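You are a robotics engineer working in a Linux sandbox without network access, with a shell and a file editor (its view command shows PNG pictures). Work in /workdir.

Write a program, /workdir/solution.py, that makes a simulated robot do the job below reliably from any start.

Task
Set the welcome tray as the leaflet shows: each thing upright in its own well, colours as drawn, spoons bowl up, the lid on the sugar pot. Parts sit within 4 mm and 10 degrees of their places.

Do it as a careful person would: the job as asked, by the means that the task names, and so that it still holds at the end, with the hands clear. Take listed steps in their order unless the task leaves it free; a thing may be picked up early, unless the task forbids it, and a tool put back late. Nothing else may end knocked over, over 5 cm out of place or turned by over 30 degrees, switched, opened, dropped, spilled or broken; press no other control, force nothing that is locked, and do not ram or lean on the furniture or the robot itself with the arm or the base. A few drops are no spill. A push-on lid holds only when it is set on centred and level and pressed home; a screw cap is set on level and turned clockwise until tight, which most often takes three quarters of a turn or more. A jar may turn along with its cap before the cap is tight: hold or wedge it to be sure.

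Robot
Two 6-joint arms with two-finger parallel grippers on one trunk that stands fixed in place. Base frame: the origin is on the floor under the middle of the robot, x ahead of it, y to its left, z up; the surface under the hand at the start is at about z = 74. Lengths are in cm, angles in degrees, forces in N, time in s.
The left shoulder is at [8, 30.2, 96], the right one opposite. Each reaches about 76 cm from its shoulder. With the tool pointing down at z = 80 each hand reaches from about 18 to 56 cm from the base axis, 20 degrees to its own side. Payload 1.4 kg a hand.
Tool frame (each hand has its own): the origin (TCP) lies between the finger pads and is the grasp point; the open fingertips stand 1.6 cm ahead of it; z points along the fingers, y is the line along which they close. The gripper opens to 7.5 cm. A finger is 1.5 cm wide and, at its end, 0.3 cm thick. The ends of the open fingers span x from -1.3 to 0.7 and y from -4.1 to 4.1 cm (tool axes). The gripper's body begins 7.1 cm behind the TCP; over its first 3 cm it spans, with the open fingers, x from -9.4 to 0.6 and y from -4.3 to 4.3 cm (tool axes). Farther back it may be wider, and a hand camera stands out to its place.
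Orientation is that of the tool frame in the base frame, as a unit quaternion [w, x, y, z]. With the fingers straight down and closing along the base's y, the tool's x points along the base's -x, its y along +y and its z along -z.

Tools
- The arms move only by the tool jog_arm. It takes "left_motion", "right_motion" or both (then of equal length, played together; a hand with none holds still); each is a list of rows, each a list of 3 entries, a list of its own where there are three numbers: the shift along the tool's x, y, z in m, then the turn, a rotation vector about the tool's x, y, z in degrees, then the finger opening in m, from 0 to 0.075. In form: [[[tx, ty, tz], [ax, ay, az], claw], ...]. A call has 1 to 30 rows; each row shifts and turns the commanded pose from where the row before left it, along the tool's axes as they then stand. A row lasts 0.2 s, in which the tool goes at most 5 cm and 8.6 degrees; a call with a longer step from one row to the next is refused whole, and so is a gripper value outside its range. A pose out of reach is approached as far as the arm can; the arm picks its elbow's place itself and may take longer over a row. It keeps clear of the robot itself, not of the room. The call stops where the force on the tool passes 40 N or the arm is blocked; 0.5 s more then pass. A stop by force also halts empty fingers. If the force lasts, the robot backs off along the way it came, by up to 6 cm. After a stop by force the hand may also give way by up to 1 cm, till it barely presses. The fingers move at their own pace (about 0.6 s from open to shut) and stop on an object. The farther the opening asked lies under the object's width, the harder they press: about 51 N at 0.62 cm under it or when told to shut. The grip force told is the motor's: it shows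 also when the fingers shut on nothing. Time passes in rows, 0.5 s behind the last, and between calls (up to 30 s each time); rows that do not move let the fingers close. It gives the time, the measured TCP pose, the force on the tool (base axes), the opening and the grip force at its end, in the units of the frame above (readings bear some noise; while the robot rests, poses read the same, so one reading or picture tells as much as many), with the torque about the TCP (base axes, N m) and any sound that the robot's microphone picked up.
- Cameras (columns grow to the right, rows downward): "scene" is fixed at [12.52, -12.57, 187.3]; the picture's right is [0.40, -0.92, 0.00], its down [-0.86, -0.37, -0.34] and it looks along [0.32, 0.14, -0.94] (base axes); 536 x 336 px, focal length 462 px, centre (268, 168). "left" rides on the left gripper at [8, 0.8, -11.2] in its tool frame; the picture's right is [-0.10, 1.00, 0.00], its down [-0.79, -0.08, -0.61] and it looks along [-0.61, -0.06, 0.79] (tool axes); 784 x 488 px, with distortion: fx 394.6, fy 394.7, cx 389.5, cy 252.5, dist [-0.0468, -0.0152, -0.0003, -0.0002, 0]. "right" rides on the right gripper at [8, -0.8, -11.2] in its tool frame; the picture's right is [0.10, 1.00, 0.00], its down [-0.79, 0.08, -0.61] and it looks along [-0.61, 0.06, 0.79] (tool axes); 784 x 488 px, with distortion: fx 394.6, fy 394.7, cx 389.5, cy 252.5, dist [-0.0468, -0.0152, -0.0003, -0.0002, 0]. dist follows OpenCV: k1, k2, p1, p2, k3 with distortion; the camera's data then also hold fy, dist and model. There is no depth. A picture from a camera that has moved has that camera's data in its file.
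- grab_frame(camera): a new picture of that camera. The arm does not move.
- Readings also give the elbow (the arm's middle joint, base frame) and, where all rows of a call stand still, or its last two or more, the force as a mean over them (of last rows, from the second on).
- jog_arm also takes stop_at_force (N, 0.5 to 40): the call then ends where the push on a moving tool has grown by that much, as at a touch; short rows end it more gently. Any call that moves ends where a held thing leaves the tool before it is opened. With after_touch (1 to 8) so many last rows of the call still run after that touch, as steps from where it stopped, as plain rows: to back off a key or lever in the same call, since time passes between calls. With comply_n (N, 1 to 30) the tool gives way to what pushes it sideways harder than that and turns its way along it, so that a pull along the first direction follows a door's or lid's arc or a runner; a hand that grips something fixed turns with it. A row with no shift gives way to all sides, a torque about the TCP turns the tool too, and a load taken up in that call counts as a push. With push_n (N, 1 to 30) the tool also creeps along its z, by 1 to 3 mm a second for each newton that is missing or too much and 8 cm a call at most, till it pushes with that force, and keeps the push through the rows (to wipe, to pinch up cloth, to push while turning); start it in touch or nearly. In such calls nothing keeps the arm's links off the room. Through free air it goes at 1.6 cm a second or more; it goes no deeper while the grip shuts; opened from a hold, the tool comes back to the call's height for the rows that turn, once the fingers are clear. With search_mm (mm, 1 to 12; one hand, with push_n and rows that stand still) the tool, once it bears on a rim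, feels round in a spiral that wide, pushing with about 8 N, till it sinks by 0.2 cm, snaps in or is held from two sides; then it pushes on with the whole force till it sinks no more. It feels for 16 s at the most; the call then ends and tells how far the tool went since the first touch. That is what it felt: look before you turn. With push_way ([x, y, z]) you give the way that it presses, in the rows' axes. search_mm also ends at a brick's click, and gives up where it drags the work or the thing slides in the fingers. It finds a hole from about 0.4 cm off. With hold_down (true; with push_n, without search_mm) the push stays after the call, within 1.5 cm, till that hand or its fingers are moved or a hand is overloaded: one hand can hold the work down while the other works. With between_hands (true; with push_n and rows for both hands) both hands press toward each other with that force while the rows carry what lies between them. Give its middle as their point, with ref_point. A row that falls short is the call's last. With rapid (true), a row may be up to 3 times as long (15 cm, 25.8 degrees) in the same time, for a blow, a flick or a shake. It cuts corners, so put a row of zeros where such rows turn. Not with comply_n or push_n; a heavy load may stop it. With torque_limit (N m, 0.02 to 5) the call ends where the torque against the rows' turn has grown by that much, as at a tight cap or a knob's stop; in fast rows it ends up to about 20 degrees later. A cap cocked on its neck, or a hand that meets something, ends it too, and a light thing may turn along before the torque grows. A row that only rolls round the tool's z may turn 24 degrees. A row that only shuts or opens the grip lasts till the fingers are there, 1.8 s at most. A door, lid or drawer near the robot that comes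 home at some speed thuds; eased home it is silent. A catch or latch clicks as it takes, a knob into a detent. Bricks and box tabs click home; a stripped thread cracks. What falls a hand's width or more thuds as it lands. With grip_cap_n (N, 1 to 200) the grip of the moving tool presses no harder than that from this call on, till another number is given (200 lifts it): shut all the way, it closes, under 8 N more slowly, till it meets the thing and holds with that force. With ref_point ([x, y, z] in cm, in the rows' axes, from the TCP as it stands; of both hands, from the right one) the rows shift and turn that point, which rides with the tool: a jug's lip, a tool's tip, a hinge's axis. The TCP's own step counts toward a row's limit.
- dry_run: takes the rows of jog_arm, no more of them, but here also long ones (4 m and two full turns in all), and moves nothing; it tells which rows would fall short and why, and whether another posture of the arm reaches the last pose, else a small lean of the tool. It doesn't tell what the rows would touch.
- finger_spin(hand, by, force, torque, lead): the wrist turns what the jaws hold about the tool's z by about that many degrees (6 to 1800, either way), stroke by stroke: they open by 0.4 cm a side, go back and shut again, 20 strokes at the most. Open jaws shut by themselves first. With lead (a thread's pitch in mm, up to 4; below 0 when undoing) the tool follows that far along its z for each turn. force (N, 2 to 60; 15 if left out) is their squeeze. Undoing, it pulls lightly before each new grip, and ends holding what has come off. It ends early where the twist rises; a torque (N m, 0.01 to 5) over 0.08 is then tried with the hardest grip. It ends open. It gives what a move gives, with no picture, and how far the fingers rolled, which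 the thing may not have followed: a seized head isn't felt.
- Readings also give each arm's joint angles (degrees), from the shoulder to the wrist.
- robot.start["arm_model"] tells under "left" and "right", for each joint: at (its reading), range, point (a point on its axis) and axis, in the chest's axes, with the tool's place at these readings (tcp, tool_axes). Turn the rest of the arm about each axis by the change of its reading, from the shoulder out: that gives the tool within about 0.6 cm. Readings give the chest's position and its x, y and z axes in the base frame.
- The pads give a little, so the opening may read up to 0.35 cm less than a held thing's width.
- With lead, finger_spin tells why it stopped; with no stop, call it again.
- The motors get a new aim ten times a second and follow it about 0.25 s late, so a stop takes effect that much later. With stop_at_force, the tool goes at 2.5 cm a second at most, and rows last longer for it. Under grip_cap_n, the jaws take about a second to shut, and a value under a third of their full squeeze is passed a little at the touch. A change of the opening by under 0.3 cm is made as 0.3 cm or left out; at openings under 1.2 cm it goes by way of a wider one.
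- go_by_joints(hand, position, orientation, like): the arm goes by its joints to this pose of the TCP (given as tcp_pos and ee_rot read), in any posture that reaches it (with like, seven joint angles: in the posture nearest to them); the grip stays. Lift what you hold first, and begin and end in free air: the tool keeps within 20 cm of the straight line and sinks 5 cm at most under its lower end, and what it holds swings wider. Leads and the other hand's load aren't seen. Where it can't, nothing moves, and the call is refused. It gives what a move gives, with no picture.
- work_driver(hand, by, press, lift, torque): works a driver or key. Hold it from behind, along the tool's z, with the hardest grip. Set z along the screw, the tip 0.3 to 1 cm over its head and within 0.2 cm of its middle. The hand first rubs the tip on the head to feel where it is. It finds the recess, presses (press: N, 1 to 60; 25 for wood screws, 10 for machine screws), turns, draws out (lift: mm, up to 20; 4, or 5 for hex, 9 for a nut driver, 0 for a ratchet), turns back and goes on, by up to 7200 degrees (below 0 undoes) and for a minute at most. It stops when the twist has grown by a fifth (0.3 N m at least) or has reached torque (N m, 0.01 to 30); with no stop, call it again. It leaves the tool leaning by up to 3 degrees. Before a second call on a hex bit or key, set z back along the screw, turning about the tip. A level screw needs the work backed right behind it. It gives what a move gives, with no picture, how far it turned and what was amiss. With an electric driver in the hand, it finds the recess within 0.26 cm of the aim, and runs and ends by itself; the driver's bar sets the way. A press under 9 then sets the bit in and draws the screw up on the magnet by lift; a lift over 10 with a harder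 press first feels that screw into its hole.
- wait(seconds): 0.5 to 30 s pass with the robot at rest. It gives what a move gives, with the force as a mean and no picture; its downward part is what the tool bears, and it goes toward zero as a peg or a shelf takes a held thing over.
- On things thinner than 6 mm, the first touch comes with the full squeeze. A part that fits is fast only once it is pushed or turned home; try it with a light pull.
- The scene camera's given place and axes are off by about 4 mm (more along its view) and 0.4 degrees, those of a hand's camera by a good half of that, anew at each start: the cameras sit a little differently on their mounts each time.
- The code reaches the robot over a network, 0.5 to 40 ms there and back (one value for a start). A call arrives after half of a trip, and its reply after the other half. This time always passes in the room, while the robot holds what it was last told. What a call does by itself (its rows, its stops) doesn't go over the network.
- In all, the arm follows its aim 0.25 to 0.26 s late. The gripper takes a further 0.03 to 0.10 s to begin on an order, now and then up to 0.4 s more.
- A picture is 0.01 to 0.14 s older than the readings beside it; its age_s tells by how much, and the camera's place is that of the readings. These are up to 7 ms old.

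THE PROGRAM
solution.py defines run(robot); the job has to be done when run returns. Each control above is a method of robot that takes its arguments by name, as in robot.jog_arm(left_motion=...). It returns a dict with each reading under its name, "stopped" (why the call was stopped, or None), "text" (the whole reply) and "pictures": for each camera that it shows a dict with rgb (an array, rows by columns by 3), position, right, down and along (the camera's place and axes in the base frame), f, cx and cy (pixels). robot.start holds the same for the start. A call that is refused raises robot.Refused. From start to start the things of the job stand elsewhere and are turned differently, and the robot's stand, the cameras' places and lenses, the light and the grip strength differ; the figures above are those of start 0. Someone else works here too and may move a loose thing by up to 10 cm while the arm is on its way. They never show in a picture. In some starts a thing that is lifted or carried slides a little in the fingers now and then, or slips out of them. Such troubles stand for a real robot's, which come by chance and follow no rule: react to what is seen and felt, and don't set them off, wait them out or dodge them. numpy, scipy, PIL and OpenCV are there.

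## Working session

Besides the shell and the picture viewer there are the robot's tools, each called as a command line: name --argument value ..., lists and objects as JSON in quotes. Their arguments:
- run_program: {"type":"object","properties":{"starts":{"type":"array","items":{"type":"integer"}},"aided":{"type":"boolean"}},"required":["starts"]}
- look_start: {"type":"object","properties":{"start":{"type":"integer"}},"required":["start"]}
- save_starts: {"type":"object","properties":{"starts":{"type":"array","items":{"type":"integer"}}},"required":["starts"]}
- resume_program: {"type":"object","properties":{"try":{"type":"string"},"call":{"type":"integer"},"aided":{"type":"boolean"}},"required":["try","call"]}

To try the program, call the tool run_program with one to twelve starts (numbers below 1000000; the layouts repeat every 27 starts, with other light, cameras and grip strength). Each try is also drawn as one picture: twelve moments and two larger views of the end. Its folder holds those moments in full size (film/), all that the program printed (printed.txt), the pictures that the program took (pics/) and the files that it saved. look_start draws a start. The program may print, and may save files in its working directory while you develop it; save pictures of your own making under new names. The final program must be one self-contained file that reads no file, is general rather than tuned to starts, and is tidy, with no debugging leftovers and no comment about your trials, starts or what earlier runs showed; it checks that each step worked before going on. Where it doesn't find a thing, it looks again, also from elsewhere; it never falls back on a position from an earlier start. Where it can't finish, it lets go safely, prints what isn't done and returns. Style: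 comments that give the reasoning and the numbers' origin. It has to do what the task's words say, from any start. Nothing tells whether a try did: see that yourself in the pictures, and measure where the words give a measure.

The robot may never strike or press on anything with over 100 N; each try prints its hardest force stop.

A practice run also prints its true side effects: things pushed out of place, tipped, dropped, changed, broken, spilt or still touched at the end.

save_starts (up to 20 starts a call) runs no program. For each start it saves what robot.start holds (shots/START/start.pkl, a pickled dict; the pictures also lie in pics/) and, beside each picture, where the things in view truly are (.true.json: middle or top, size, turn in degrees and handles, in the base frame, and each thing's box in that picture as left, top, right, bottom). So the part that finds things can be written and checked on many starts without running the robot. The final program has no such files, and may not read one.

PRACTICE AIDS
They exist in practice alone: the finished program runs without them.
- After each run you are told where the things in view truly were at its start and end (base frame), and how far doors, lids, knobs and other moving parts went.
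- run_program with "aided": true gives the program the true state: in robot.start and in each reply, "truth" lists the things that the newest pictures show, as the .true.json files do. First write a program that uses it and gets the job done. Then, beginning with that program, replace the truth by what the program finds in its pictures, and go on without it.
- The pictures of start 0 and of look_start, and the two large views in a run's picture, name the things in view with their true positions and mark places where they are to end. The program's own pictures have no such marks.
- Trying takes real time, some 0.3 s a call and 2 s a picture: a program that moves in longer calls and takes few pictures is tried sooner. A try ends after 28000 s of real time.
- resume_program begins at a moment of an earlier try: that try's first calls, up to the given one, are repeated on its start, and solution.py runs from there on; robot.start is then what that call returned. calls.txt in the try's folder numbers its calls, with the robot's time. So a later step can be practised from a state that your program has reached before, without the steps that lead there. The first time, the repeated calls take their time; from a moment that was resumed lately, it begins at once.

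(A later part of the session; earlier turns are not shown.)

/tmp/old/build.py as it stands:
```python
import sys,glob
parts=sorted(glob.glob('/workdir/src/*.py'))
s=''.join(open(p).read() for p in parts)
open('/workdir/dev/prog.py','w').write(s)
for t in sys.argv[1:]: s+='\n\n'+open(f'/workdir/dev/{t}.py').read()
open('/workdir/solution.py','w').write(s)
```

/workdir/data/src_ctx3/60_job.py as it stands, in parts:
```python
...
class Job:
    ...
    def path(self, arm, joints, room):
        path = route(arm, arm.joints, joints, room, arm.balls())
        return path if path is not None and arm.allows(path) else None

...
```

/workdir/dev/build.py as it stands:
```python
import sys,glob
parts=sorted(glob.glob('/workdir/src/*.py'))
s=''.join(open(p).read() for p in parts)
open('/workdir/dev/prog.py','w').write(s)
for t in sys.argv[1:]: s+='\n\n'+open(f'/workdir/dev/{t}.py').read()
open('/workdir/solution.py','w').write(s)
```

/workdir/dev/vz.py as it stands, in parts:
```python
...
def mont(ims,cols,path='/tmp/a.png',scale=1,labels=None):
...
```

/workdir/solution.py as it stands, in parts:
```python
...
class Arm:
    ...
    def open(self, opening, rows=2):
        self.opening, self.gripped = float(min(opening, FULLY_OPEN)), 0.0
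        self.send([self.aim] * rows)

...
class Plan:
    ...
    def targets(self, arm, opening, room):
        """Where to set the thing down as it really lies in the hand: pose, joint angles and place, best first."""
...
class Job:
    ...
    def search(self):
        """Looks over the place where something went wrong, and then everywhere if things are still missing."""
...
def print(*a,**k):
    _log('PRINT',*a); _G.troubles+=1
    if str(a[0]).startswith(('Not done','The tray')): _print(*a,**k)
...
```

```bash
cd /workdir; cat src/60_job.py | tail -n +401
```

```text
                self.confirm(thing, self.watch(thing.centre, 6, 3))
                raise Trouble(f"the {thing.name} had to be looked at from elsewhere")
        return tool

    def pick(self, arm, thing, tool, grip):
        """Grips a thing and lifts it off."""
        up, clear = way_up(tool), headroom(tool, thing, 0.6)
        arm.opening = self.widest(tool, thing, grip["span"] + TAKE)
        for height in (clear, min(clear - 0.3, 0.8), 0):
            arm.glide(shift(*height * up) @ tool)
        for allowed in (0.12, 0.25, 0.4):
            if np.linalg.norm(between(tool, arm.tool)[:3]) > allowed:
                arm.glide(tool)
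        if np.linalg.norm(between(tool, arm.tool)[:3]) > 0.6:
            self.lose(thing)
            raise Trouble(f"the fingers met something at the {thing.name}")
        gripping = arm.tool
        arm.shut(PINCH if thing.name == "card" else squeeze(thing))
        # The pads give by up to 0.35 cm; a card that stands askew between them keeps them apart.
        if not max(grip["width"] - 0.6, 0.04) < arm.width < grip["width"] + (0.9 if thing.name == "card" else 0.35):
            self.lose(thing)
            raise Trouble(f"the fingers shut at {arm.width:.1f} cm on the {thing.name}")
        # The fingers have centred the thing and squared it with their pads; the hand sinks a little while they shut.
        planned = inv(grip["tool"])
        found = inv(gripping if thing.name == "card" else arm.tool) @ tool @ planned
        arm.hold = nudge(planned, between(planned, found) * (1, 0, 1, 0, 1, 0))
        arm.load, arm.gripped, thing.seat, thing.doubted = thing, grip["width"], None, False
        if thing.kind.stands:
            self.lift(arm, 3)
        else:
            self.draw_out(arm)

    def lift(self, arm, by):
        """Lifts the held thing straight up, and makes sure that it has come free."""
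        target = shift(z=by) @ arm.tool
        arm.glide(target, touching=True)
        if arm.tool[2, 3] < target[2, 3] - 1:
            arm.relax()
            self.draw_out(arm)

    @staticmethod
    def draw_out(arm):
        """Lifts a thing out of a narrow slot.

        Slanting fingers wring its top toward the robot, which jams it like a drawer; so the wrist
        leans outward, by no more than it takes for the thing to come a little.  Between these
        pulls the lightly pinched card leans as far as the slot lets it.  Thus it is in line with
        the pads before it is free, and doesn't snap out of them.
        """
        joints, start, pull = arm.joints, arm.tool, 0.5

        def haul(by, tilt):
            tool = arm.pose_at(arm.raised(joints, (to_column(arm.joints) - to_column(joints))[2] + by))
            arm.glide(swung(tool, tilt - tilt_of(tool)), touching=True)

        while arm.tool[2, 3] < start[2, 3] + 2.2:
            if pull > 3:
                arm.open(arm.gripped + TAKE)
                arm.glide(start, touching=True)
                raise Trouble(f"the {arm.load.name} is stuck")
            if arm.width > arm.gripped + 0.02:
                haul(0.3, tilt_of(arm.tool) - 2)
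            settled = arm.tool
            for lead in np.arange(0, 11, 1.5):
                haul(pull, tilt_of(settled) + lead)
                if arm.tool[2, 3] > settled[2, 3] + 0.15:
                    break
            else:
                pull += 0.3
        arm.shut(squeeze(arm.load))

    def set_down(self, arm, target, depth):
        """Lowers the held thing to a pose that lies `depth` below a rim.

        True if it got there, False if it doesn't go in, None if it has slid in the fingers.
        """
        def off():
            return (arm.tool @ arm.hold)[:3, 3] - target[:3, 3]

        def bring(height, touching=False):
            arm.glide(shift(*aside, height) @ target @ inv(arm.hold), 0.6, touching)

        def sink():
            """Goes down till the thing stalls, most gently at the rim and the floor; true if at the floor."""
            for _ in range(8):
                height = off()[2]
                bring(height - PRESS * (1 if min(height, abs(height - depth)) < 0.5 else 2), touching=True)
                if off()[2] > height - 0.15:
                    break
            return off()[2] < (depth / 2 if depth else 0.9)

        # An error of measurement would spoil every attempt alike, so the later ones aim a little aside.
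        for attempt, aside in enumerate(((0, 0), (0, 0), (0.25, 0), (-0.12, 0.22), (-0.12, -0.22))):
            if self.check_load(arm, bumped=attempt > 0):
                return None
            # What can't be made out between the fingers is rather set down in the open and taken anew.
            if depth and arm.load.kind.stands and arm.load.share < 0.4:
                return False
            for height in (1, 0.5, 0.25) if depth else (1,):
                bring(depth + height)
            bring(depth - PRESS, touching=True)
            down = sink()
            if depth and not down:
                arm.stir(0.4)
                down = sink()
            if down and not depth:
                return True
            if down:
                self.check_load(arm)
                if np.linalg.norm(np.maximum(off(), (-np.inf, -np.inf, 0))) < 0.45 and angle_between((arm.tool @ arm.hold)[:3, 2], Z) < 8:
                    return True
            self.lift(arm, depth + 1.8 - off()[2])
        return False

    def slot_in(self, arm, seat, tilt):
        """Brings the card into a slot, where the tool has that tilt in the end; answers as set_down does.

        The card leans with the tool, and one corner of its foot is the lowest.  That corner is
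        pushed across the slot like a chisel, so that it digs in, and then along to the slot's end.
        """
        (home, depth), side = SEATS[seat], SIDE[arm.name]
        corner, roll = np.array([-0.1, 4.5 * side, 0]), 6 * side
        end = apply(home, corner * Y) + depth * Z
        # Leaning by three quarters of the tilt, the card needs no more reach than upright.
        attitude = turn(X, -roll) @ turn(Y, -0.75 * tilt) @ shift(*-corner)

        def bring(across, along, height, swing=0.0, touching=True):
            arm.glide(swung(shift(*end + (across, along * side, height)) @ attitude @ inv(arm.hold), swing), 0.3, touching)

        def off():
            return (apply(arm.tool @ arm.hold, corner) - end) * (1, side, 1)

        def press(across, along):
            """Presses the corner down till it stalls; gives its height."""
            for _ in range(4):
                height = off()[2]
                bring(across, along, min(height, 0) - 0.6)
                if off()[2] > height - 0.2:
                    break
            return off()[2]

        def catch(most):
            """Lands the corner behind the slot and drags it across; true once it is in and at the slot's end."""
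            for height in (0.8, 0.4):
                bring(0.35, -0.4, height, touching=False)
            top, start = press(0.35, -0.4), off()[0]
            # The wrist is so soft that the corner slides only when the hand has gone well ahead.
            for ahead in np.arange(-0.4, most, 0.2):
                bring(start - ahead, -0.4, top - 0.2, swing=-3)
                if press(min(off()[0], start), -0.4) < top - 0.17 or off()[0] < -0.6:
                    break
            # If it has stayed where it was, it may have landed in the slot; the slot's end will tell.
            # Pressed down, the corner is wedged; it slides along only once it has been eased up.
            for ease in (0.15, 0.25, 0.35):
                across, _, height = off()
                for lift in (0, ease):
                    bring(across, 1.2, height + lift)
                if off()[1] > 0.7 or press(across, 0.3) > max(top - 0.17, -0.3):
                    break
                self.check_load(arm)
                if abs(off()[0]) > 0.5:
                    break
                if off()[1] > -0.2:
                    return True
            return False

        for attempt in range(8):
            bring(0.35, -0.4, 1.5, touching=False)
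            if self.check_load(arm):
                return None
            if not catch(0.7 + 0.2 * attempt):
                self.lift(arm, 1.5 - off()[2])
                continue
            # Once it is let go, the card rolls about that corner till its whole foot is down.
            arm.hold = arm.hold @ shift(*corner) @ turn(X, roll) @ shift(*-corner)
            if self.stand_up(arm, seat, tilt):
                return True
            arm.shut(PINCH)
            arm.gripped = 0.2
            self.draw_out(arm)
        return False

    def stand_up(self, arm, seat, tilt):
        """Raises the caught card and lets it sink by its own weight; true if it has.

        Let go while it leans, the wedged card would flick out of the fingers.  So it hinges in the
        lightest pinch till it is upright, and the fingers slide a centimetre down on it meanwhile.
        """
        arm.relax()
        arm.shut(3)
        (home, depth), start, flat = SEATS[seat], arm.tool, arm.width
        # A grip on very little card passes for an empty one and stays hard; then the fingers have to be a fork.
        if arm.reply[arm.name + "_finger_force"] > 20:
            arm.open(1.2)
        pinch = apply(start, 1.1 * Z)
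        radius = (pinch - apply(home, (depth - 0.2) * Z)) * (1, 0, 1)
        # The soft wrist stays 2 degrees behind.
        rise, swing = angle_between(radius, Z) + 2, tilt - tilt_of(start)
        for part in np.linspace(0, 1, 8)[1:]:
            spot = pinch - radius + apply(turn(Y, part * rise), radius - (0.2 + 0.8 * part) * unit(radius))
            arm.glide(shift(*spot) @ turn(Y, -part * swing) @ shift(*-pinch) @ start, 0.5, touching=True)
        arm.relax()
        # If its foot has stayed in the slot, the card now pries the fingers apart by over 0.05 mm a degree.
        if arm.width < flat + 0.005 * tilt:
            return False
        arm.hold = arm.hold @ shift(z=apply(inv(arm.hold), FINGER[0, 0] * Z)[2] - CARD_PINCH + 1.1)
        # If it doesn't sink, 3.4 cm of the card stand askew between the fingers.
        arm.open(max(0.6 + 3.4 * np.tan(np.radians(tilt)), 1.5))
        for lean, height in ((0, 0.2), (-4, 0.1), (0, 0)):
            arm.glide(shift(z=height) @ askew(seat, tilt, lean) @ inv(arm.hold), 0.5)
        arm.load.pose = SEATS[seat][0]
        seen = examine("card", arm.load.pose, *self.view_load(arm), 0.9)
        if not (seen.seat and seen.share > PLAIN):
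            return False
        arm.hold = inv(arm.tool) @ seen.pose
        return True

    def release(self, arm, least):
        """Opens the fingers and takes them up off the thing."""
        thing = arm.load
        thing.pose = arm.tool @ arm.hold
        arm.relax()
        arm.open(self.widest(arm.tool, thing, least))
        arm.load = None
        tool = arm.tool
        clear = headroom(tool, thing, 1.5)
        arm.glide(shift(*min(clear, 3) * way_up(tool)) @ tool)
        arm.rise(max(clear - 3, 0) + 2)

    def deliver(self, arm, plan, opening):
        """Sets the held thing down at the best place that takes it."""
        thing, failed = arm.load, set()
        for attempt in range(10):
            try:
                self.park(arm.other)
                targets = [t for t in plan.targets(arm, opening, self.room()) if t[2] not in failed]
                for target, joints, place in targets[:30]:
                    seat = plan.seats.get(place)
                    depth = SEATS[seat][1] if seat else 0
                    if self.go(arm, arm.raised(joints, depth + 3), self.room()):
                        break
                else:
                    failed.update(t[2] for t in targets[:30])
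                    continue
                try_to(self.call_witness, arm)
                if thing.name == "card" and seat:
                    arrived = self.slot_in(arm, seat, angle_between(target[:3, 2], Z))
                else:
                    arrived = self.set_down(arm, target, depth)
            except Trouble as trouble:
                if not arm.gripped:
                    raise
                print(trouble)
                arm.rise(3)
                arrived = False
            if arrived:
                thing.seat = seat
                self.release(arm, opening)
                # A cup's heading takes views from several sides.
                self.confirm(thing, self.watch(thing.centre, 6, 4) if thing.name == "cup" else self.look_on())
                self.park(arm.other)
                return
            if arrived is False:
                print(f"the {thing.name} does not go down there")
                self.amiss = target[:3, 3]
                # A flat thing that is laid down can't be picked up again, so it is rather tried anew.
                if thing.kind.stands or attempt % 3 == 2:
                    failed.add(place)
        raise Trouble(f"no way to set the {thing.name} down")

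    def recover(self):
        """Brings the hands up and empty; what they still hold is first lowered till it rests on something."""
        upper, lower = sorted(self.arms, key=lambda arm: (bool(arm.load), -arm.tool[2, 3]))
        for action, arm in ((self.withdraw, upper), (self.park, upper), (self.ground, lower), (self.withdraw, lower)):
            try_to(action, arm)

    def ground(self, arm):
        for _ in range(30 if arm.load and arm.gripped else 0):
            height = arm.tool[2, 3]
            arm.glide(shift(z=-1) @ arm.tool, touching=True)
            if arm.tool[2, 3] > height - 0.3:
                break

    def withdraw(self, arm):
        if arm.load:
            arm.load.pose = arm.tool @ arm.hold
            self.lose(arm.load)
            arm.load = None
        if arm.opening == 0:
            arm.open(arm.width + 1.2)
        if arm.tool[2, 3] < 89:
            arm.rise(90 - arm.tool[2, 3])

    def advance(self, step, tried):
        """Makes one move toward a step; False if there is none to be made."""
        for plan in self.plans(step, tried):
            rows = self.first_move(plan)
            if rows:
                arm, grip = self.arms[rows[0]["arm"]], plan.grips[rows[0]["grip"]]
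                try:
                    tool = self.approach(arm, plan.thing, plan.poses[rows[0]["pose"]], grip)
                finally:
                    tried.append(rows[0])
                tried.append(rows[1])
                self.pick(arm, plan.thing, tool, grip)
                self.deliver(arm, plan, grip["span"] + RELEASE)
                return True
        return False

    def fulfil(self, step):
        """Works on a step till it is done, for twelve moves at most."""
        tried, searches = [], 0
        for _ in range(12):
            try:
                if self.amiss is not None:
                    self.search()
                if self.placed(step):
                    return
                if not self.advance(step, tried):
                    print(f"{step}: nothing found that can be moved there")
                    if searches == 2:
                        return
                    searches += 1
                    # What seems out of reach may be mismeasured or mistaken.
                    for thing in [t for t in self.things if t.name == sort_of(step) and not t.seat]:
                        self.lose(thing)
                    self.search()
            except Trouble as trouble:
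                print(f"{step}: {trouble}")
                self.recover()

    def work(self):
        self.locate_tray()
        self.survey()
        for _ in range(3):
            for step in STEPS:
                if step != "lid" or self.placed("pot"):
                    self.fulfil(step)
            views = self.watch(np.zeros(2), 17, 4)
            for thing in self.at_rest():
                self.confirm(thing, views)
            if not self.undone:
                return


def squeeze(thing):
    """The grip's force: light cartons bear 20 N; the spoon and the card get twice that, lest they swivel."""
    return 20.0 if thing.kind.stands else 40.0


def headroom(tool, thing, gap):
    """How far the tool has to rise for its fingertips to clear a thing's top by a gap."""
    return apply(thing.pose, thing.kind.hull.corners)[:, 2].max() + gap - apply(tool, FINGER[0, 0] * Z)[2]


def try_to(action, *arguments):
    """Does something whose failure must not keep the rest from being done."""
    try:
        action(*arguments)
    except Trouble as trouble:
        print(trouble)


def run(robot):
    job = Job(robot)
    try_to(job.work)
    job.recover()
    for arm in job.arms:
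        try_to(job.park, arm)
    print("Not done: " + ", ".join(job.undone) if job.undone else "The tray is set.")
```

```bash
cd /workdir/dev; python build.py; cd ..; wc solution.py; head -60 solution.py; python - <<'E'
import ast,re
s=open('/workdir/solution.py').read()
t=ast.parse(s)
names=set()
for n in ast.walk(t):
    if isinstance(n,(ast.FunctionDef,ast.ClassDef)): names.add(n.name)
for n in t.body:
    if isinstance(n,ast.Assign):
        for x in ast.walk(n.targets[0]):
            if isinstance(x,ast.Name): names.add(x.id)
for n in sorted(names):
    if len(re.findall(r'\b'+n+r'\b',s))<2: print('unused',n)
attrs=set(re.findall(r'self\.(\w+)',s))
for a in sorted(attrs):
    if len(re.findall(r'\.'+a+r'\b',s))<2 and a not in names: print('attr once',a)
print([l for l in s.splitlines() if re.search(r'truth|open\(["\']|start \d|run \d|TODO|debug|pickle|trial',l)])
print(max(len(l) for l in s.splitlines()))
E
cp solution.py data/sol059.py
```

```text
  2674  17746 139277 solution.py
"""Sets the welcome tray as its leaflet shows.

The tray is the measuring standard: its wells have a known layout, so every picture that shows
some of it tells where the hand's camera truly is.  These sightings calibrate each arm while it
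works.  Things are found by colour and measured by fitting their outlines.  A planner chooses a
grip that suits both the place where a thing stands and its well; where there is none (the thing
lies on its side, or only the other arm reaches the well) it sets the thing down on the mat first.

Lengths are in cm and angles in degrees.  Poses are 4 x 4 matrices in the tray's frame: origin
under the tray's middle, axes and heights as in the base frame.  A small displacement is six
numbers: a shift, then a rotation vector about the pose's own origin, both along the tray's axes.
"""
import copy
import functools
import itertools

import cv2
import numpy as np
from scipy.spatial import ConvexHull
from scipy.spatial.distance import cdist
from scipy.spatial.transform import Rotation

X, Y, Z = np.eye(3)


class Trouble(Exception):
    """A step did not work; the caller looks again and tries anew."""


# ---------------------------------------------------------------------------------- geometry

def turn(axis, angle):
    """Pose (or array of poses) that turns about a unit axis."""
    a = np.radians(np.asarray(angle, float))[..., None, None]
    k = np.zeros((4, 4))
    k[:3, :3] = skew(axis)
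    return np.eye(4) + np.sin(a) * k + (1 - np.cos(a)) * (k @ k)


def shift(x=0.0, y=0.0, z=0.0):
    """Pose (or array of poses) that only shifts."""
    p = np.stack(np.broadcast_arrays(x, y, z), -1)
    m = np.tile(np.eye(4), p.shape[:-1] + (1, 1))
    m[..., :3, 3] = p
    return m


def skew(v):
    return np.array([[0, -v[2], v[1]], [v[2], 0, -v[0]], [-v[1], v[0], 0.0]])


def inv(m):
    return np.linalg.inv(m)


def apply(m, points):
    return points @ np.swapaxes(m[..., :3, :3], -1, -2) + (m[..., None, :3, 3] if m.ndim > 2 else m[:3, 3])


def unit(v):
unused run
attr once MOUNT
attr once PLAY
attr once ROW
attr once SAG
['        # derivatives are still taken some degrees away from the truth.']
144
```

run_program --starts '[100,101,102,103,104,105]'

```text
start 100: the program ran to its end; ended at 1732 s after 1183 calls; force stops 0; side effects: none; picture: runs/059_start100/film.png
truly, at the start (base frame, cm): blue tea carton middle [50.1, 6.5, 78.4], turned -11.0 degrees; green tea carton middle [46.0, 30.7, 75.1], turned 15.0 degrees; yellow tea carton middle [48.1, 17.2, 78.4], turned 42.0 degrees; shortbread packet middle [53.6, 24.0, 79.0], turned 89.0 degrees; shortbread packet middle [24.6, 17.4, 79.0], turned 87.0 degrees; small milk bottle middle [40.4, 4.8, 79.8], turned -39.0 degrees; mini red jam jar middle [35.0, 14.0, 77.4], turned -90.0 degrees; mini orange jam jar middle [30.7, 7.9, 77.4], turned 26.0 degrees; mini purple jam jar middle [32.5, 21.2, 77.4], turned 108.0 degrees; gold coffee capsule middle [26.1, 24.8, 76.7], turned 5.0 degrees; teal coffee capsule middle [23.0, -14.9, 76.7], turned 178.0 degrees; gold coffee capsule middle [19.0, 8.3, 75.5], turned -86.0 degrees; teal coffee capsule middle [23.4, -2.8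, 76.7], turned -108.0 degrees; blue rimmed cup middle [25.2, -58.1, 78.1], turned 30.0 degrees; coffee spoon middle [52.4, -40.2, 80.9], turned -90.0 degrees; blue rimmed cup middle [20.8, -26.0, 77.6], turned 95.0 degrees
truly, at the end (base frame, cm): blue tea carton middle [49.3, -3.4, 79.0], turned 90.0 degrees; green tea carton middle [49.3, -9.1, 79.0], turned -89.0 degrees; yellow tea carton middle [49.3, -14.9, 79.0], turned 91.0 degrees; shortbread packet middle [49.3, -25.5, 79.6], turned -91.0 degrees; shortbread packet middle [49.3, -21.1, 79.6], turned 90.0 degrees; small milk bottle middle [49.3, -31.7, 80.4], turned -115.0 degrees; mini red jam jar middle [42.5, -3.3, 78.2], turned -38.0 degrees; mini orange jam jar middle [42.5, -9.5, 78.2], turned 12.0 degrees; mini purple jam jar middle [42.5, -15.7, 78.2], turned 112.0 degrees; gold coffee capsule middle [35.8, -2.3, 77.7], turned 83.0 degrees; teal coffee capsule middle [35.7, -17.3, 77.7], turned -119.0 degrees; gold coffee capsule middle [35.7, -12.2, 77.7], turned -103.0 degrees; teal coffee capsule middle [35.7, -7.3, 77.7], turned 25.0 degrees; blue rimmed cup middle [34.9, -23.4, 79.1], turned -179.0 degrees; coffee spoon middle [43.0, -29.0, 81.0], turned -90.0 degrees; blue rimmed cup middle [34.9, -31.4, 79.1], turned -179.0 degrees
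milk: the milk slipped out of the fingers
lid: the lid slipped out of the fingers
gold capsule 2: the gold capsule had to be looked at from elsewhere
The tray is set.

start 101: the program ran to its end; ended at 1413 s after 986 calls; force stops 0; side effects: none; picture: runs/059_start101/film.png
truly, at the start (base frame, cm): blue tea carton middle [57.2, 16.8, 78.4], turned -5.0 degrees; green tea carton middle [57.8, 37.0, 76.3], turned 172.0 degrees; yellow tea carton middle [53.6, 23.3, 78.4], turned -177.0 degrees; shortbread packet middle [35.0, 18.4, 79.0], turned -177.0 degrees; shortbread packet middle [40.3, 12.4, 79.0], turned 168.0 degrees; small milk bottle middle [49.2, 10.2, 79.8], turned -144.0 degrees; mini red jam jar middle [29.9, 20.1, 77.4], turned -86.0 degrees; mini orange jam jar middle [29.4, -17.8, 77.4], turned -134.0 degrees; mini purple jam jar middle [40.0, 26.5, 77.4], turned -90.0 degrees; gold coffee capsule middle [34.3, 13.6, 76.7], turned 178.0 degrees; teal coffee capsule middle [29.4, -25.7, 76.7], turned 4.0 degrees; gold coffee capsule middle [28.6, 11.9, 76.7], turned -24.0 degrees; teal coffee capsule middle [30.2, -2.0, 76.7], turned -133.0 degrees; blue rimmed cup middle [40.5, -37.8, 78.1], turned 97.0 degrees; coffee spoon middle [57.4, -35.2, 80.9], turned -90.0 degrees; blue rimmed cup middle [30.7, -47.8, 78.1], turned -168.0 degrees
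truly, at the end (base frame, cm): blue tea carton middle [54.3, 1.6, 79.0], turned -91.0 degrees; green tea carton middle [54.3, -4.0, 79.0], turned -90.0 degrees; yellow tea carton middle [54.3, -10.0, 79.0], turned -91.0 degrees; shortbread packet middle [54.3, -20.5, 79.6], turned 90.0 degrees; shortbread packet middle [54.3, -16.2, 79.6], turned 90.0 degrees; small milk bottle middle [54.3, -26.8, 80.4], turned -172.0 degrees; mini red jam jar middle [47.4, 1.7, 78.2], turned -26.0 degrees; mini orange jam jar middle [47.5, -4.5, 78.2], turned 163.0 degrees; mini purple jam jar middle [47.5, -10.8, 78.2], turned -93.0 degrees; gold coffee capsule middle [40.7, -7.3, 77.7], turned -164.0 degrees; teal coffee capsule middle [40.7, -2.4, 77.7], turned -84.0 degrees; gold coffee capsule middle [40.7, 2.7, 77.7], turned -19.0 degrees; teal coffee capsule middle [40.6, -12.4, 77.7], turned 34.0 degrees; blue rimmed cup middle [39.8, -18.3, 79.1], turned 179.0 degrees; coffee spoon middle [47.7, -24.0, 81.0], turned -91.0 degrees; blue rimmed cup middle [39.8, -26.5, 79.1], turned -179.0 degrees
green tea: the green tea had to be looked at from elsewhere
green tea: the green tea had to be looked at from elsewhere
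purple jam: the purple jam needs another grip
The tray is set.

start 102: the program ran to its end; ended at 1850 s after 1285 calls; force stops 0; side effects: none; picture: runs/059_start102/film.png
truly, at the start (base frame, cm): blue tea carton middle [60.1, 14.5, 78.4], turned -5.0 degrees; green tea carton middle [61.9, 40.1, 75.1], turned -176.0 degrees; yellow tea carton middle [61.3, 30.0, 78.4], turned 132.0 degrees; shortbread packet middle [54.1, 34.7, 79.0], turned 157.0 degrees; shortbread packet middle [53.5, 24.4, 79.0], turned -90.0 degrees; small milk bottle middle [53.5, 17.0, 79.8], turned -90.0 degrees; mini red jam jar middle [35.8, 1.8, 77.4], turned -81.0 degrees; mini orange jam jar middle [46.2, 25.2, 77.4], turned 40.0 degrees; mini purple jam jar middle [45.6, 35.2, 77.4], turned -177.0 degrees; gold coffee capsule middle [35.9, 8.3, 76.7], turned 121.0 degrees; teal coffee capsule middle [34.8, -12.3, 76.7], turned 137.0 degrees; gold coffee capsule middle [36.5, 23.8, 76.7], turned -90.0 degrees; teal coffee capsule middle [38.6, 31.7, 76.7], turned -68.0 degrees; blue rimmed cup middle [33.5, -35.9, 78.1], turned -2.0 degrees; coffee spoon middle [62.4, -30.2, 80.9], turned -90.0 degrees; blue rimmed cup middle [41.0, -49.9, 78.1], turned 164.0 degrees
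truly, at the end (base frame, cm): blue tea carton middle [59.3, 6.8, 79.0], turned -90.0 degrees; green tea carton middle [59.3, 1.0, 79.0], turned 90.0 degrees; yellow tea carton middle [59.3, -4.9, 79.0], turned 90.0 degrees; shortbread packet middle [59.3, -15.5, 79.6], turned 90.0 degrees; shortbread packet middle [59.4, -11.2, 79.6], turned 90.0 degrees; small milk bottle middle [59.4, -21.7, 80.4], turned -105.0 degrees; mini red jam jar middle [52.5, 6.6, 78.2], turned -81.0 degrees; mini orange jam jar middle [52.4, 0.4, 78.2], turned 8.0 degrees; mini purple jam jar middle [52.5, -5.8, 78.2], turned 73.0 degrees; gold coffee capsule middle [45.8, 7.7, 77.7], turned 129.0 degrees; teal coffee capsule middle [45.8, -7.3, 77.7], turned 126.0 degrees; gold coffee capsule middle [45.7, -2.4, 77.7], turned -116.0 degrees; teal coffee capsule middle [45.6, 2.7, 77.7], turned -122.0 degrees; blue rimmed cup middle [45.0, -21.5, 79.1], turned -179.0 degrees; coffee spoon middle [52.7, -18.9, 81.0], turned -91.0 degrees; blue rimmed cup middle [44.9, -13.4, 79.1], turned -179.0 degrees
gold capsule 1: the gold capsule had to be looked at from elsewhere
cup 2: the cup needs another grip
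cup 2: the cup needs another grip
The tray is set.

start 103: the program ran to its end; ended at 1884 s after 1327 calls; force stops 0; side effects: none; picture: runs/059_start103/film.png
truly, at the start (base frame, cm): blue tea carton middle [62.9, 16.5, 78.4], turned 40.0 degrees; green tea carton middle [61.5, 31.5, 78.4], turned -90.0 degrees; yellow tea carton middle [61.5, 23.7, 78.4], turned -90.0 degrees; shortbread packet middle [57.2, 40.4, 74.8], turned 179.0 degrees; shortbread packet middle [49.4, 26.9, 79.0], turned -105.0 degrees; small milk bottle middle [53.5, 17.0, 79.8], turned -90.0 degrees; mini red jam jar middle [45.0, 24.0, 77.4], turned -90.0 degrees; mini orange jam jar middle [37.7, -9.1, 77.4], turned -27.0 degrees; mini purple jam jar middle [46.3, 40.1, 76.0], turned 176.0 degrees; gold coffee capsule middle [56.3, 24.2, 76.7], turned 33.0 degrees; teal coffee capsule middle [43.0, 17.9, 76.7], turned -128.0 degrees; gold coffee capsule middle [36.4, 27.3, 76.7], turned -60.0 degrees; teal coffee capsule middle [37.7, 34.6, 76.7], turned -114.0 degrees; blue rimmed cup middle [32.6, -21.7, 78.1], turned 159.0 degrees; coffee spoon middle [62.4, -30.2, 80.9], turned -90.0 degrees; blue rimmed cup middle [34.2, -48.4, 78.1], turned -85.0 degrees
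truly, at the end (base frame, cm): blue tea carton middle [59.3, 6.6, 79.0], turned 90.0 degrees; green tea carton middle [59.3, 0.9, 79.0], turned -89.0 degrees; yellow tea carton middle [59.4, -4.8, 79.0], turned -90.0 degrees; shortbread packet middle [59.3, -15.4, 79.6], turned 90.0 degrees; shortbread packet middle [59.3, -11.2, 79.6], turned 90.0 degrees; small milk bottle middle [59.4, -21.7, 80.4], turned -115.0 degrees; mini red jam jar middle [52.6, 6.7, 78.2], turned -93.0 degrees; mini orange jam jar middle [52.6, 0.5, 78.2], turned -79.0 degrees; mini purple jam jar middle [52.6, -5.7, 78.2], turned 24.0 degrees; gold coffee capsule middle [45.7, -2.4, 77.7], turned -6.0 degrees; teal coffee capsule middle [45.7, -7.4, 77.7], turned 154.0 degrees; gold coffee capsule middle [45.7, 7.6, 77.7], turned -109.0 degrees; teal coffee capsule middle [45.6, 2.8, 77.7], turned -142.0 degrees; blue rimmed cup middle [45.0, -21.4, 79.1], turned 180.0 degrees; coffee spoon middle [53.1, -18.9, 81.0], turned -90.0 degrees; blue rimmed cup middle [45.0, -13.4, 79.1], turned -178.0 degrees
the shortbread does not go down there
red jam: the red jam needs another grip
red jam: the red jam needs another grip
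red jam: the teal capsule is not where it was
red jam: the teal capsule is not where it was
red jam: the red jam needs another grip
red jam: the red jam needs another grip
cup 1: the cup needs another grip
cup 2: the cup had to be looked at from elsewhere
cup 2: the cup needs another grip
The tray is set.

start 104: the program ran to its end; ended at 1541 s after 1076 calls; force stops 0; side effects: none; picture: runs/059_start104/film.png
truly, at the start (base frame, cm): blue tea carton middle [58.9, 21.6, 78.4], turned -109.0 degrees; green tea carton middle [51.2, 35.9, 78.4], turned 53.0 degrees; yellow tea carton middle [57.7, 31.9, 78.4], turned 81.0 degrees; shortbread packet middle [27.9, 30.2, 79.0], turned 83.0 degrees; shortbread packet middle [39.2, 19.7, 79.0], turned -109.0 degrees; small milk bottle middle [45.8, 23.0, 79.8], turned 75.0 degrees; mini red jam jar middle [31.5, -0.2, 77.4], turned 64.0 degrees; mini orange jam jar middle [30.0, 7.0, 77.4], turned -21.0 degrees; mini purple jam jar middle [45.1, 34.9, 77.4], turned 163.0 degrees; gold coffee capsule middle [36.2, 37.9, 76.7], turned 116.0 degrees; teal coffee capsule middle [35.4, 28.1, 76.7], turned -52.0 degrees; gold coffee capsule middle [28.2, 45.0, 75.6], turned 2.0 degrees; teal coffee capsule middle [27.7, 19.5, 76.7], turned -3.0 degrees; blue rimmed cup middle [34.4, -45.9, 78.1], turned -91.0 degrees; coffee spoon middle [57.4, -25.2, 80.9], turned -90.0 degrees; blue rimmed cup middle [29.0, -16.5, 78.1], turned 110.0 degrees
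truly, at the end (base frame, cm): blue tea carton middle [54.3, 11.8, 79.0], turned -90.0 degrees; green tea carton middle [54.3, 5.9, 79.0], turned 90.0 degrees; yellow tea carton middle [54.3, 0.2, 79.0], turned 90.0 degrees; shortbread packet middle [54.3, -10.4, 79.6], turned 90.0 degrees; shortbread packet middle [54.3, -6.0, 79.6], turned -90.0 degrees; small milk bottle middle [54.3, -16.6, 80.4], turned 62.0 degrees; mini red jam jar middle [47.5, 11.7, 78.2], turned 111.0 degrees; mini orange jam jar middle [47.5, 5.4, 78.2], turned 32.0 degrees; mini purple jam jar middle [47.5, -0.7, 78.2], turned 140.0 degrees; gold coffee capsule middle [40.7, 12.8, 77.7], turned 74.0 degrees; teal coffee capsule middle [40.6, 7.6, 77.7], turned 115.0 degrees; gold coffee capsule middle [40.7, 2.6, 77.7], turned 160.0 degrees; teal coffee capsule middle [40.8, -2.4, 77.7], turned 79.0 degrees; blue rimmed cup middle [39.8, -8.3, 79.1], turned -179.0 degrees; coffee spoon middle [47.8, -13.6, 81.1], turned -91.0 degrees; blue rimmed cup middle [39.8, -16.6, 79.1], turned -179.0 degrees
the teal capsule does not go down there
cup 1: the cup needs another grip
The tray is set.

start 105: the program ran to its end; ended at 1593 s after 1110 calls; force stops 0; side effects: none; picture: runs/059_start105/film.png
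truly, at the start (base frame, cm): blue tea carton middle [64.5, 9.4, 78.4], turned 102.0 degrees; green tea carton middle [59.7, 21.6, 78.4], turned -82.0 degrees; yellow tea carton middle [60.8, 16.1, 78.4], turned -5.0 degrees; shortbread packet middle [51.8, 18.7, 79.0], turned 21.0 degrees; shortbread packet middle [36.5, -5.6, 79.0], turned -157.0 degrees; small milk bottle middle [54.6, 5.3, 79.8], turned 27.0 degrees; mini red jam jar middle [43.3, 11.3, 77.4], turned 108.0 degrees; mini orange jam jar middle [33.6, -13.3, 77.4], turned -136.0 degrees; mini purple jam jar middle [42.6, 21.9, 77.4], turned 60.0 degrees; gold coffee capsule middle [53.1, 29.1, 75.6], turned -148.0 degrees; teal coffee capsule middle [33.0, -0.2, 76.7], turned 124.0 degrees; gold coffee capsule middle [35.3, 25.3, 76.7], turned -107.0 degrees; teal coffee capsule middle [36.5, 6.6, 76.7], turned -90.0 degrees; blue rimmed cup middle [31.4, -49.9, 77.9], turned -74.0 degrees; coffee spoon middle [62.4, -40.2, 80.9], turned -90.0 degrees; blue rimmed cup middle [37.6, -63.0, 77.3], turned -71.0 degrees
truly, at the end (base frame, cm): blue tea carton middle [59.3, -3.2, 79.0], turned 90.0 degrees; green tea carton middle [59.3, -9.0, 79.0], turned -90.0 degrees; yellow tea carton middle [59.3, -15.0, 79.0], turned -90.0 degrees; shortbread packet middle [59.3, -25.5, 79.6], turned -90.0 degrees; shortbread packet middle [59.3, -21.2, 79.6], turned 90.0 degrees; small milk bottle middle [59.3, -31.8, 80.4], turned 10.0 degrees; mini red jam jar middle [52.5, -3.3, 78.2], turned 92.0 degrees; mini orange jam jar middle [52.6, -9.5, 78.2], turned -77.0 degrees; mini purple jam jar middle [52.5, -15.7, 78.2], turned 51.0 degrees; gold coffee capsule middle [45.7, -12.4, 77.7], turned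 104.0 degrees; teal coffee capsule middle [45.7, -7.3, 77.7], turned 119.0 degrees; gold coffee capsule middle [45.7, -2.4, 77.7], turned 148.0 degrees; teal coffee capsule middle [45.7, -17.3, 77.7], turned -97.0 degrees; blue rimmed cup middle [44.9, -23.4, 79.1], turned -180.0 degrees; coffee spoon middle [52.8, -29.0, 81.0], turned -90.0 degrees; blue rimmed cup middle [44.9, -31.5, 79.1], turned 178.0 degrees
The tray is set.
```

```bash
cd /workdir/dev; cat ends.py; python ends.py 059; ls ../runs/059_start100 ../runs/059_start100/film
```

```text
# ends.py RUNNO: last film frames of a batch
import cv2,glob,sys,numpy as np,vz
ds=[d for a in sys.argv[1:] for d in sorted(glob.glob(f'/workdir/runs/{a}*'))]
vz.mont([cv2.imread(sorted(glob.glob(d+'/film/*'))[-1])[...,::-1] for d in ds],3,labels=[d.split('/')[-1] for d in ds])
../runs/059_start100:
calls.txt
film
film.png
pics
printed.txt
solution.py

../runs/059_start100/film:
00_0s.png
01_38s.png
02_100s.png
03_172s.png
04_278s.png
05_396s.png
06_608s.png
07_839s.png
08_1035s.png
09_1210s.png
10_1492s.png
11_1732s.png
```

View /tmp/a.png

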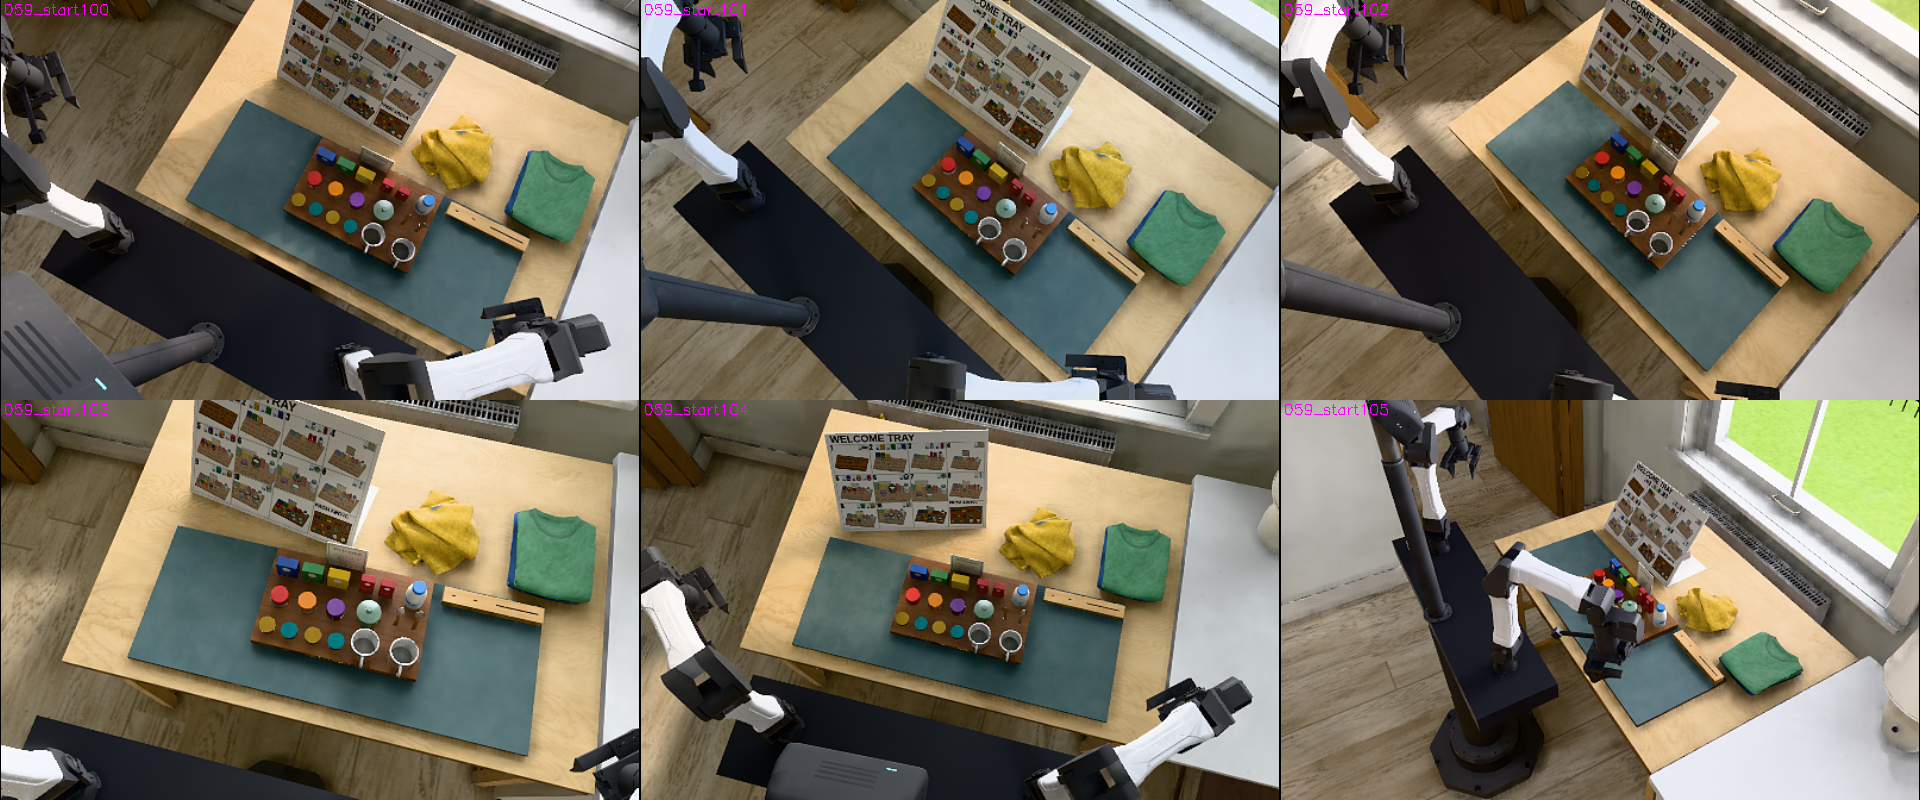

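```bash
cd /workdir/dev; for d in ../runs/059_start10*; do echo $d $(ls $d/pics | wc -l) $(ls $d/pics | tail -8 | tr '\n' ' '); done; cat vz.py | head -40
```

```text
../runs/059_start100 516 980_left.json 980_left.png 983_left.json 983_left.png 991_right.json 991_right.png 994_right.json 994_right.png
../runs/059_start101 434 985_right.json 985_right.png 988_right.json 988_right.png 993_right.json 993_right.png 996_right.json 996_right.png
../runs/059_start102 532 988_left.json 988_left.png 991_left.json 991_left.png 994_left.json 994_left.png 999_left.json 999_left.png
../runs/059_start103 578 982_right.json 982_right.png 985_right.json 985_right.png 995_right.json 995_right.png 996_left.json 996_left.png
../runs/059_start104 464 977_left.json 977_left.png 987_right.json 987_right.png 993_right.json 993_right.png 996_right.json 996_right.png
../runs/059_start105 446 982_right.json 982_right.png 983_left.json 983_left.png 992_right.json 992_right.png 995_right.json 995_right.png
import cv2,numpy as np,pickle
def mont(ims,cols,path='/tmp/a.png',scale=1,labels=None):
    ims=[np.ascontiguousarray(i) for i in ims]
    H=max(i.shape[0] for i in ims);W=max(i.shape[1] for i in ims)
    out=[]
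    for k,i in enumerate(ims):
        c=np.zeros((H,W,3),np.uint8);c[:i.shape[0],:i.shape[1]]=i if i.ndim==3 else i[...,None]
        c=cv2.resize(c,None,fx=scale,fy=scale,interpolation=cv2.INTER_AREA if scale<1 else cv2.INTER_CUBIC)
        cv2.putText(c,str(labels[k] if labels else k),(3,14),0,0.5,(255,0,255),1);out.append(c)
    while len(out)%cols: out.append(out[0]*0)
    cv2.imwrite(path,np.vstack([np.hstack(out[i:i+cols]) for i in range(0,len(out),cols)])[:,:,::-1])
def pics(run):
    st,log=pickle.load(open(f'/workdir/runs/{run}/log.pkl','rb'))
    return [(l[1],l[2],l[3]['pictures'][l[1]],l[3].get('truth')) for l in log if l[0]=='pic']
def load(run):
    f=open(f'/workdir/runs/{run}/log.pkl','rb');out=[]
    while True:
        try: e=pickle.load(f)
        except Exception: break
        for p in (e[2].get('pictures') or {}).values(): p['rgb']=cv2.imdecode(p['rgb'],1)
        out.append(e)
    return out
```

View /workdir/runs/059_start105/film.png

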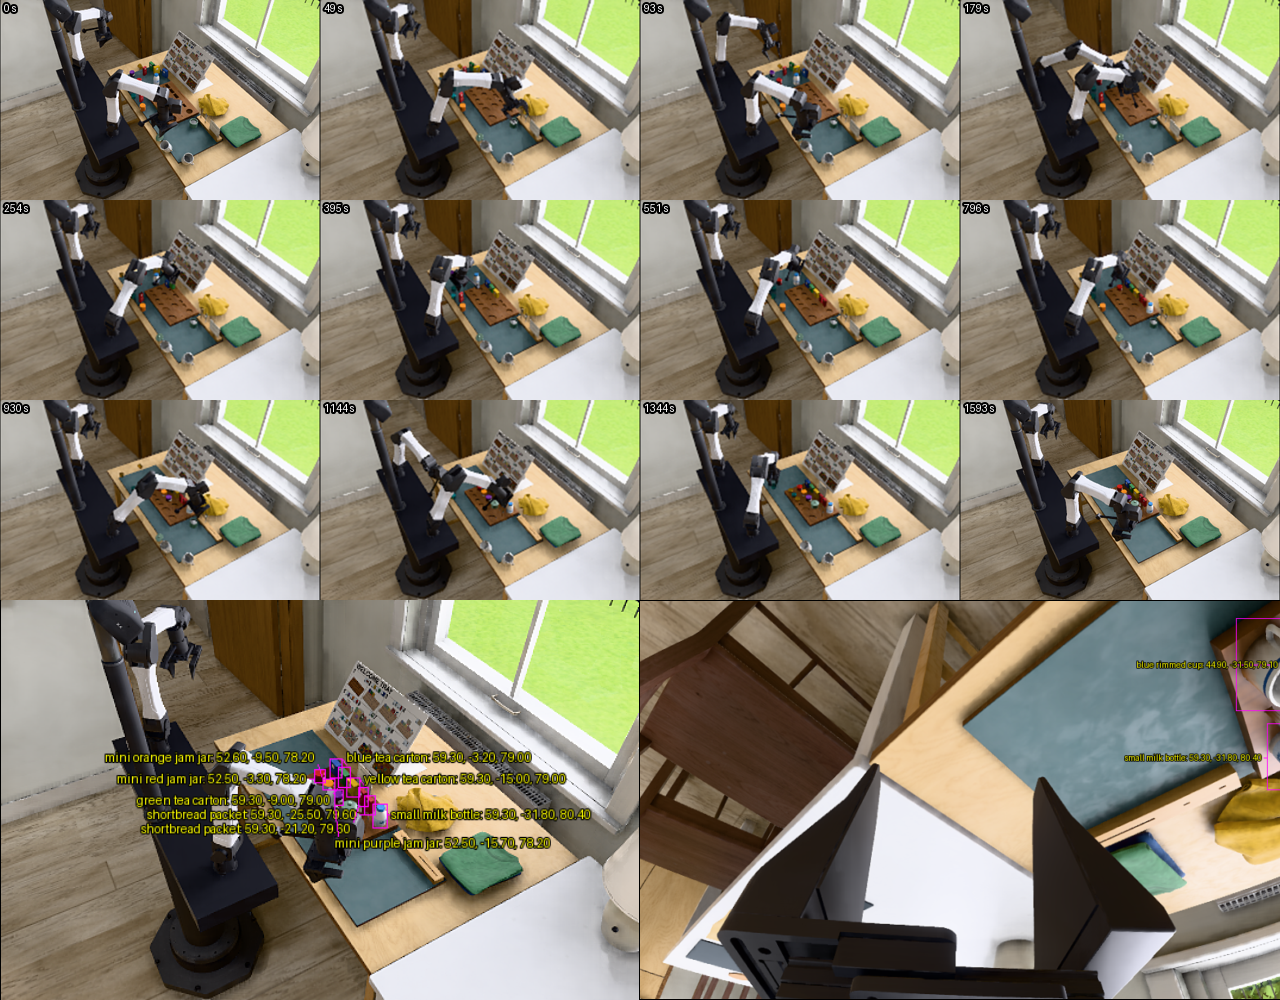

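```bash
cd /workdir/dev; cat > last.py <<'E'
# last.py RUN...: the last hand pictures of tries, 3 a try
import cv2,glob,sys,numpy as np,vz,os
ds=[d for a in sys.argv[2:] for d in sorted(glob.glob(f'/workdir/runs/{a}*'))]
ims=[];labels=[]
for d in ds:
    fs=sorted(glob.glob(d+'/pics/*.png'),key=lambda f:int(os.path.basename(f).split('_')[0]))[-3:]
    for f in fs:
        ims.append(cv2.imread(f)[...,::-1]);labels.append(d.split('/')[-1]+' '+os.path.basename(f))
vz.mont(ims,3,path=sys.argv[1],labels=labels,scale=0.85)
E
python last.py /tmp/a.png 059_start100 059_start101 059_start102; python last.py /tmp/b.png 059_start103 059_start104 059_start105
```

```text
(no output)
```

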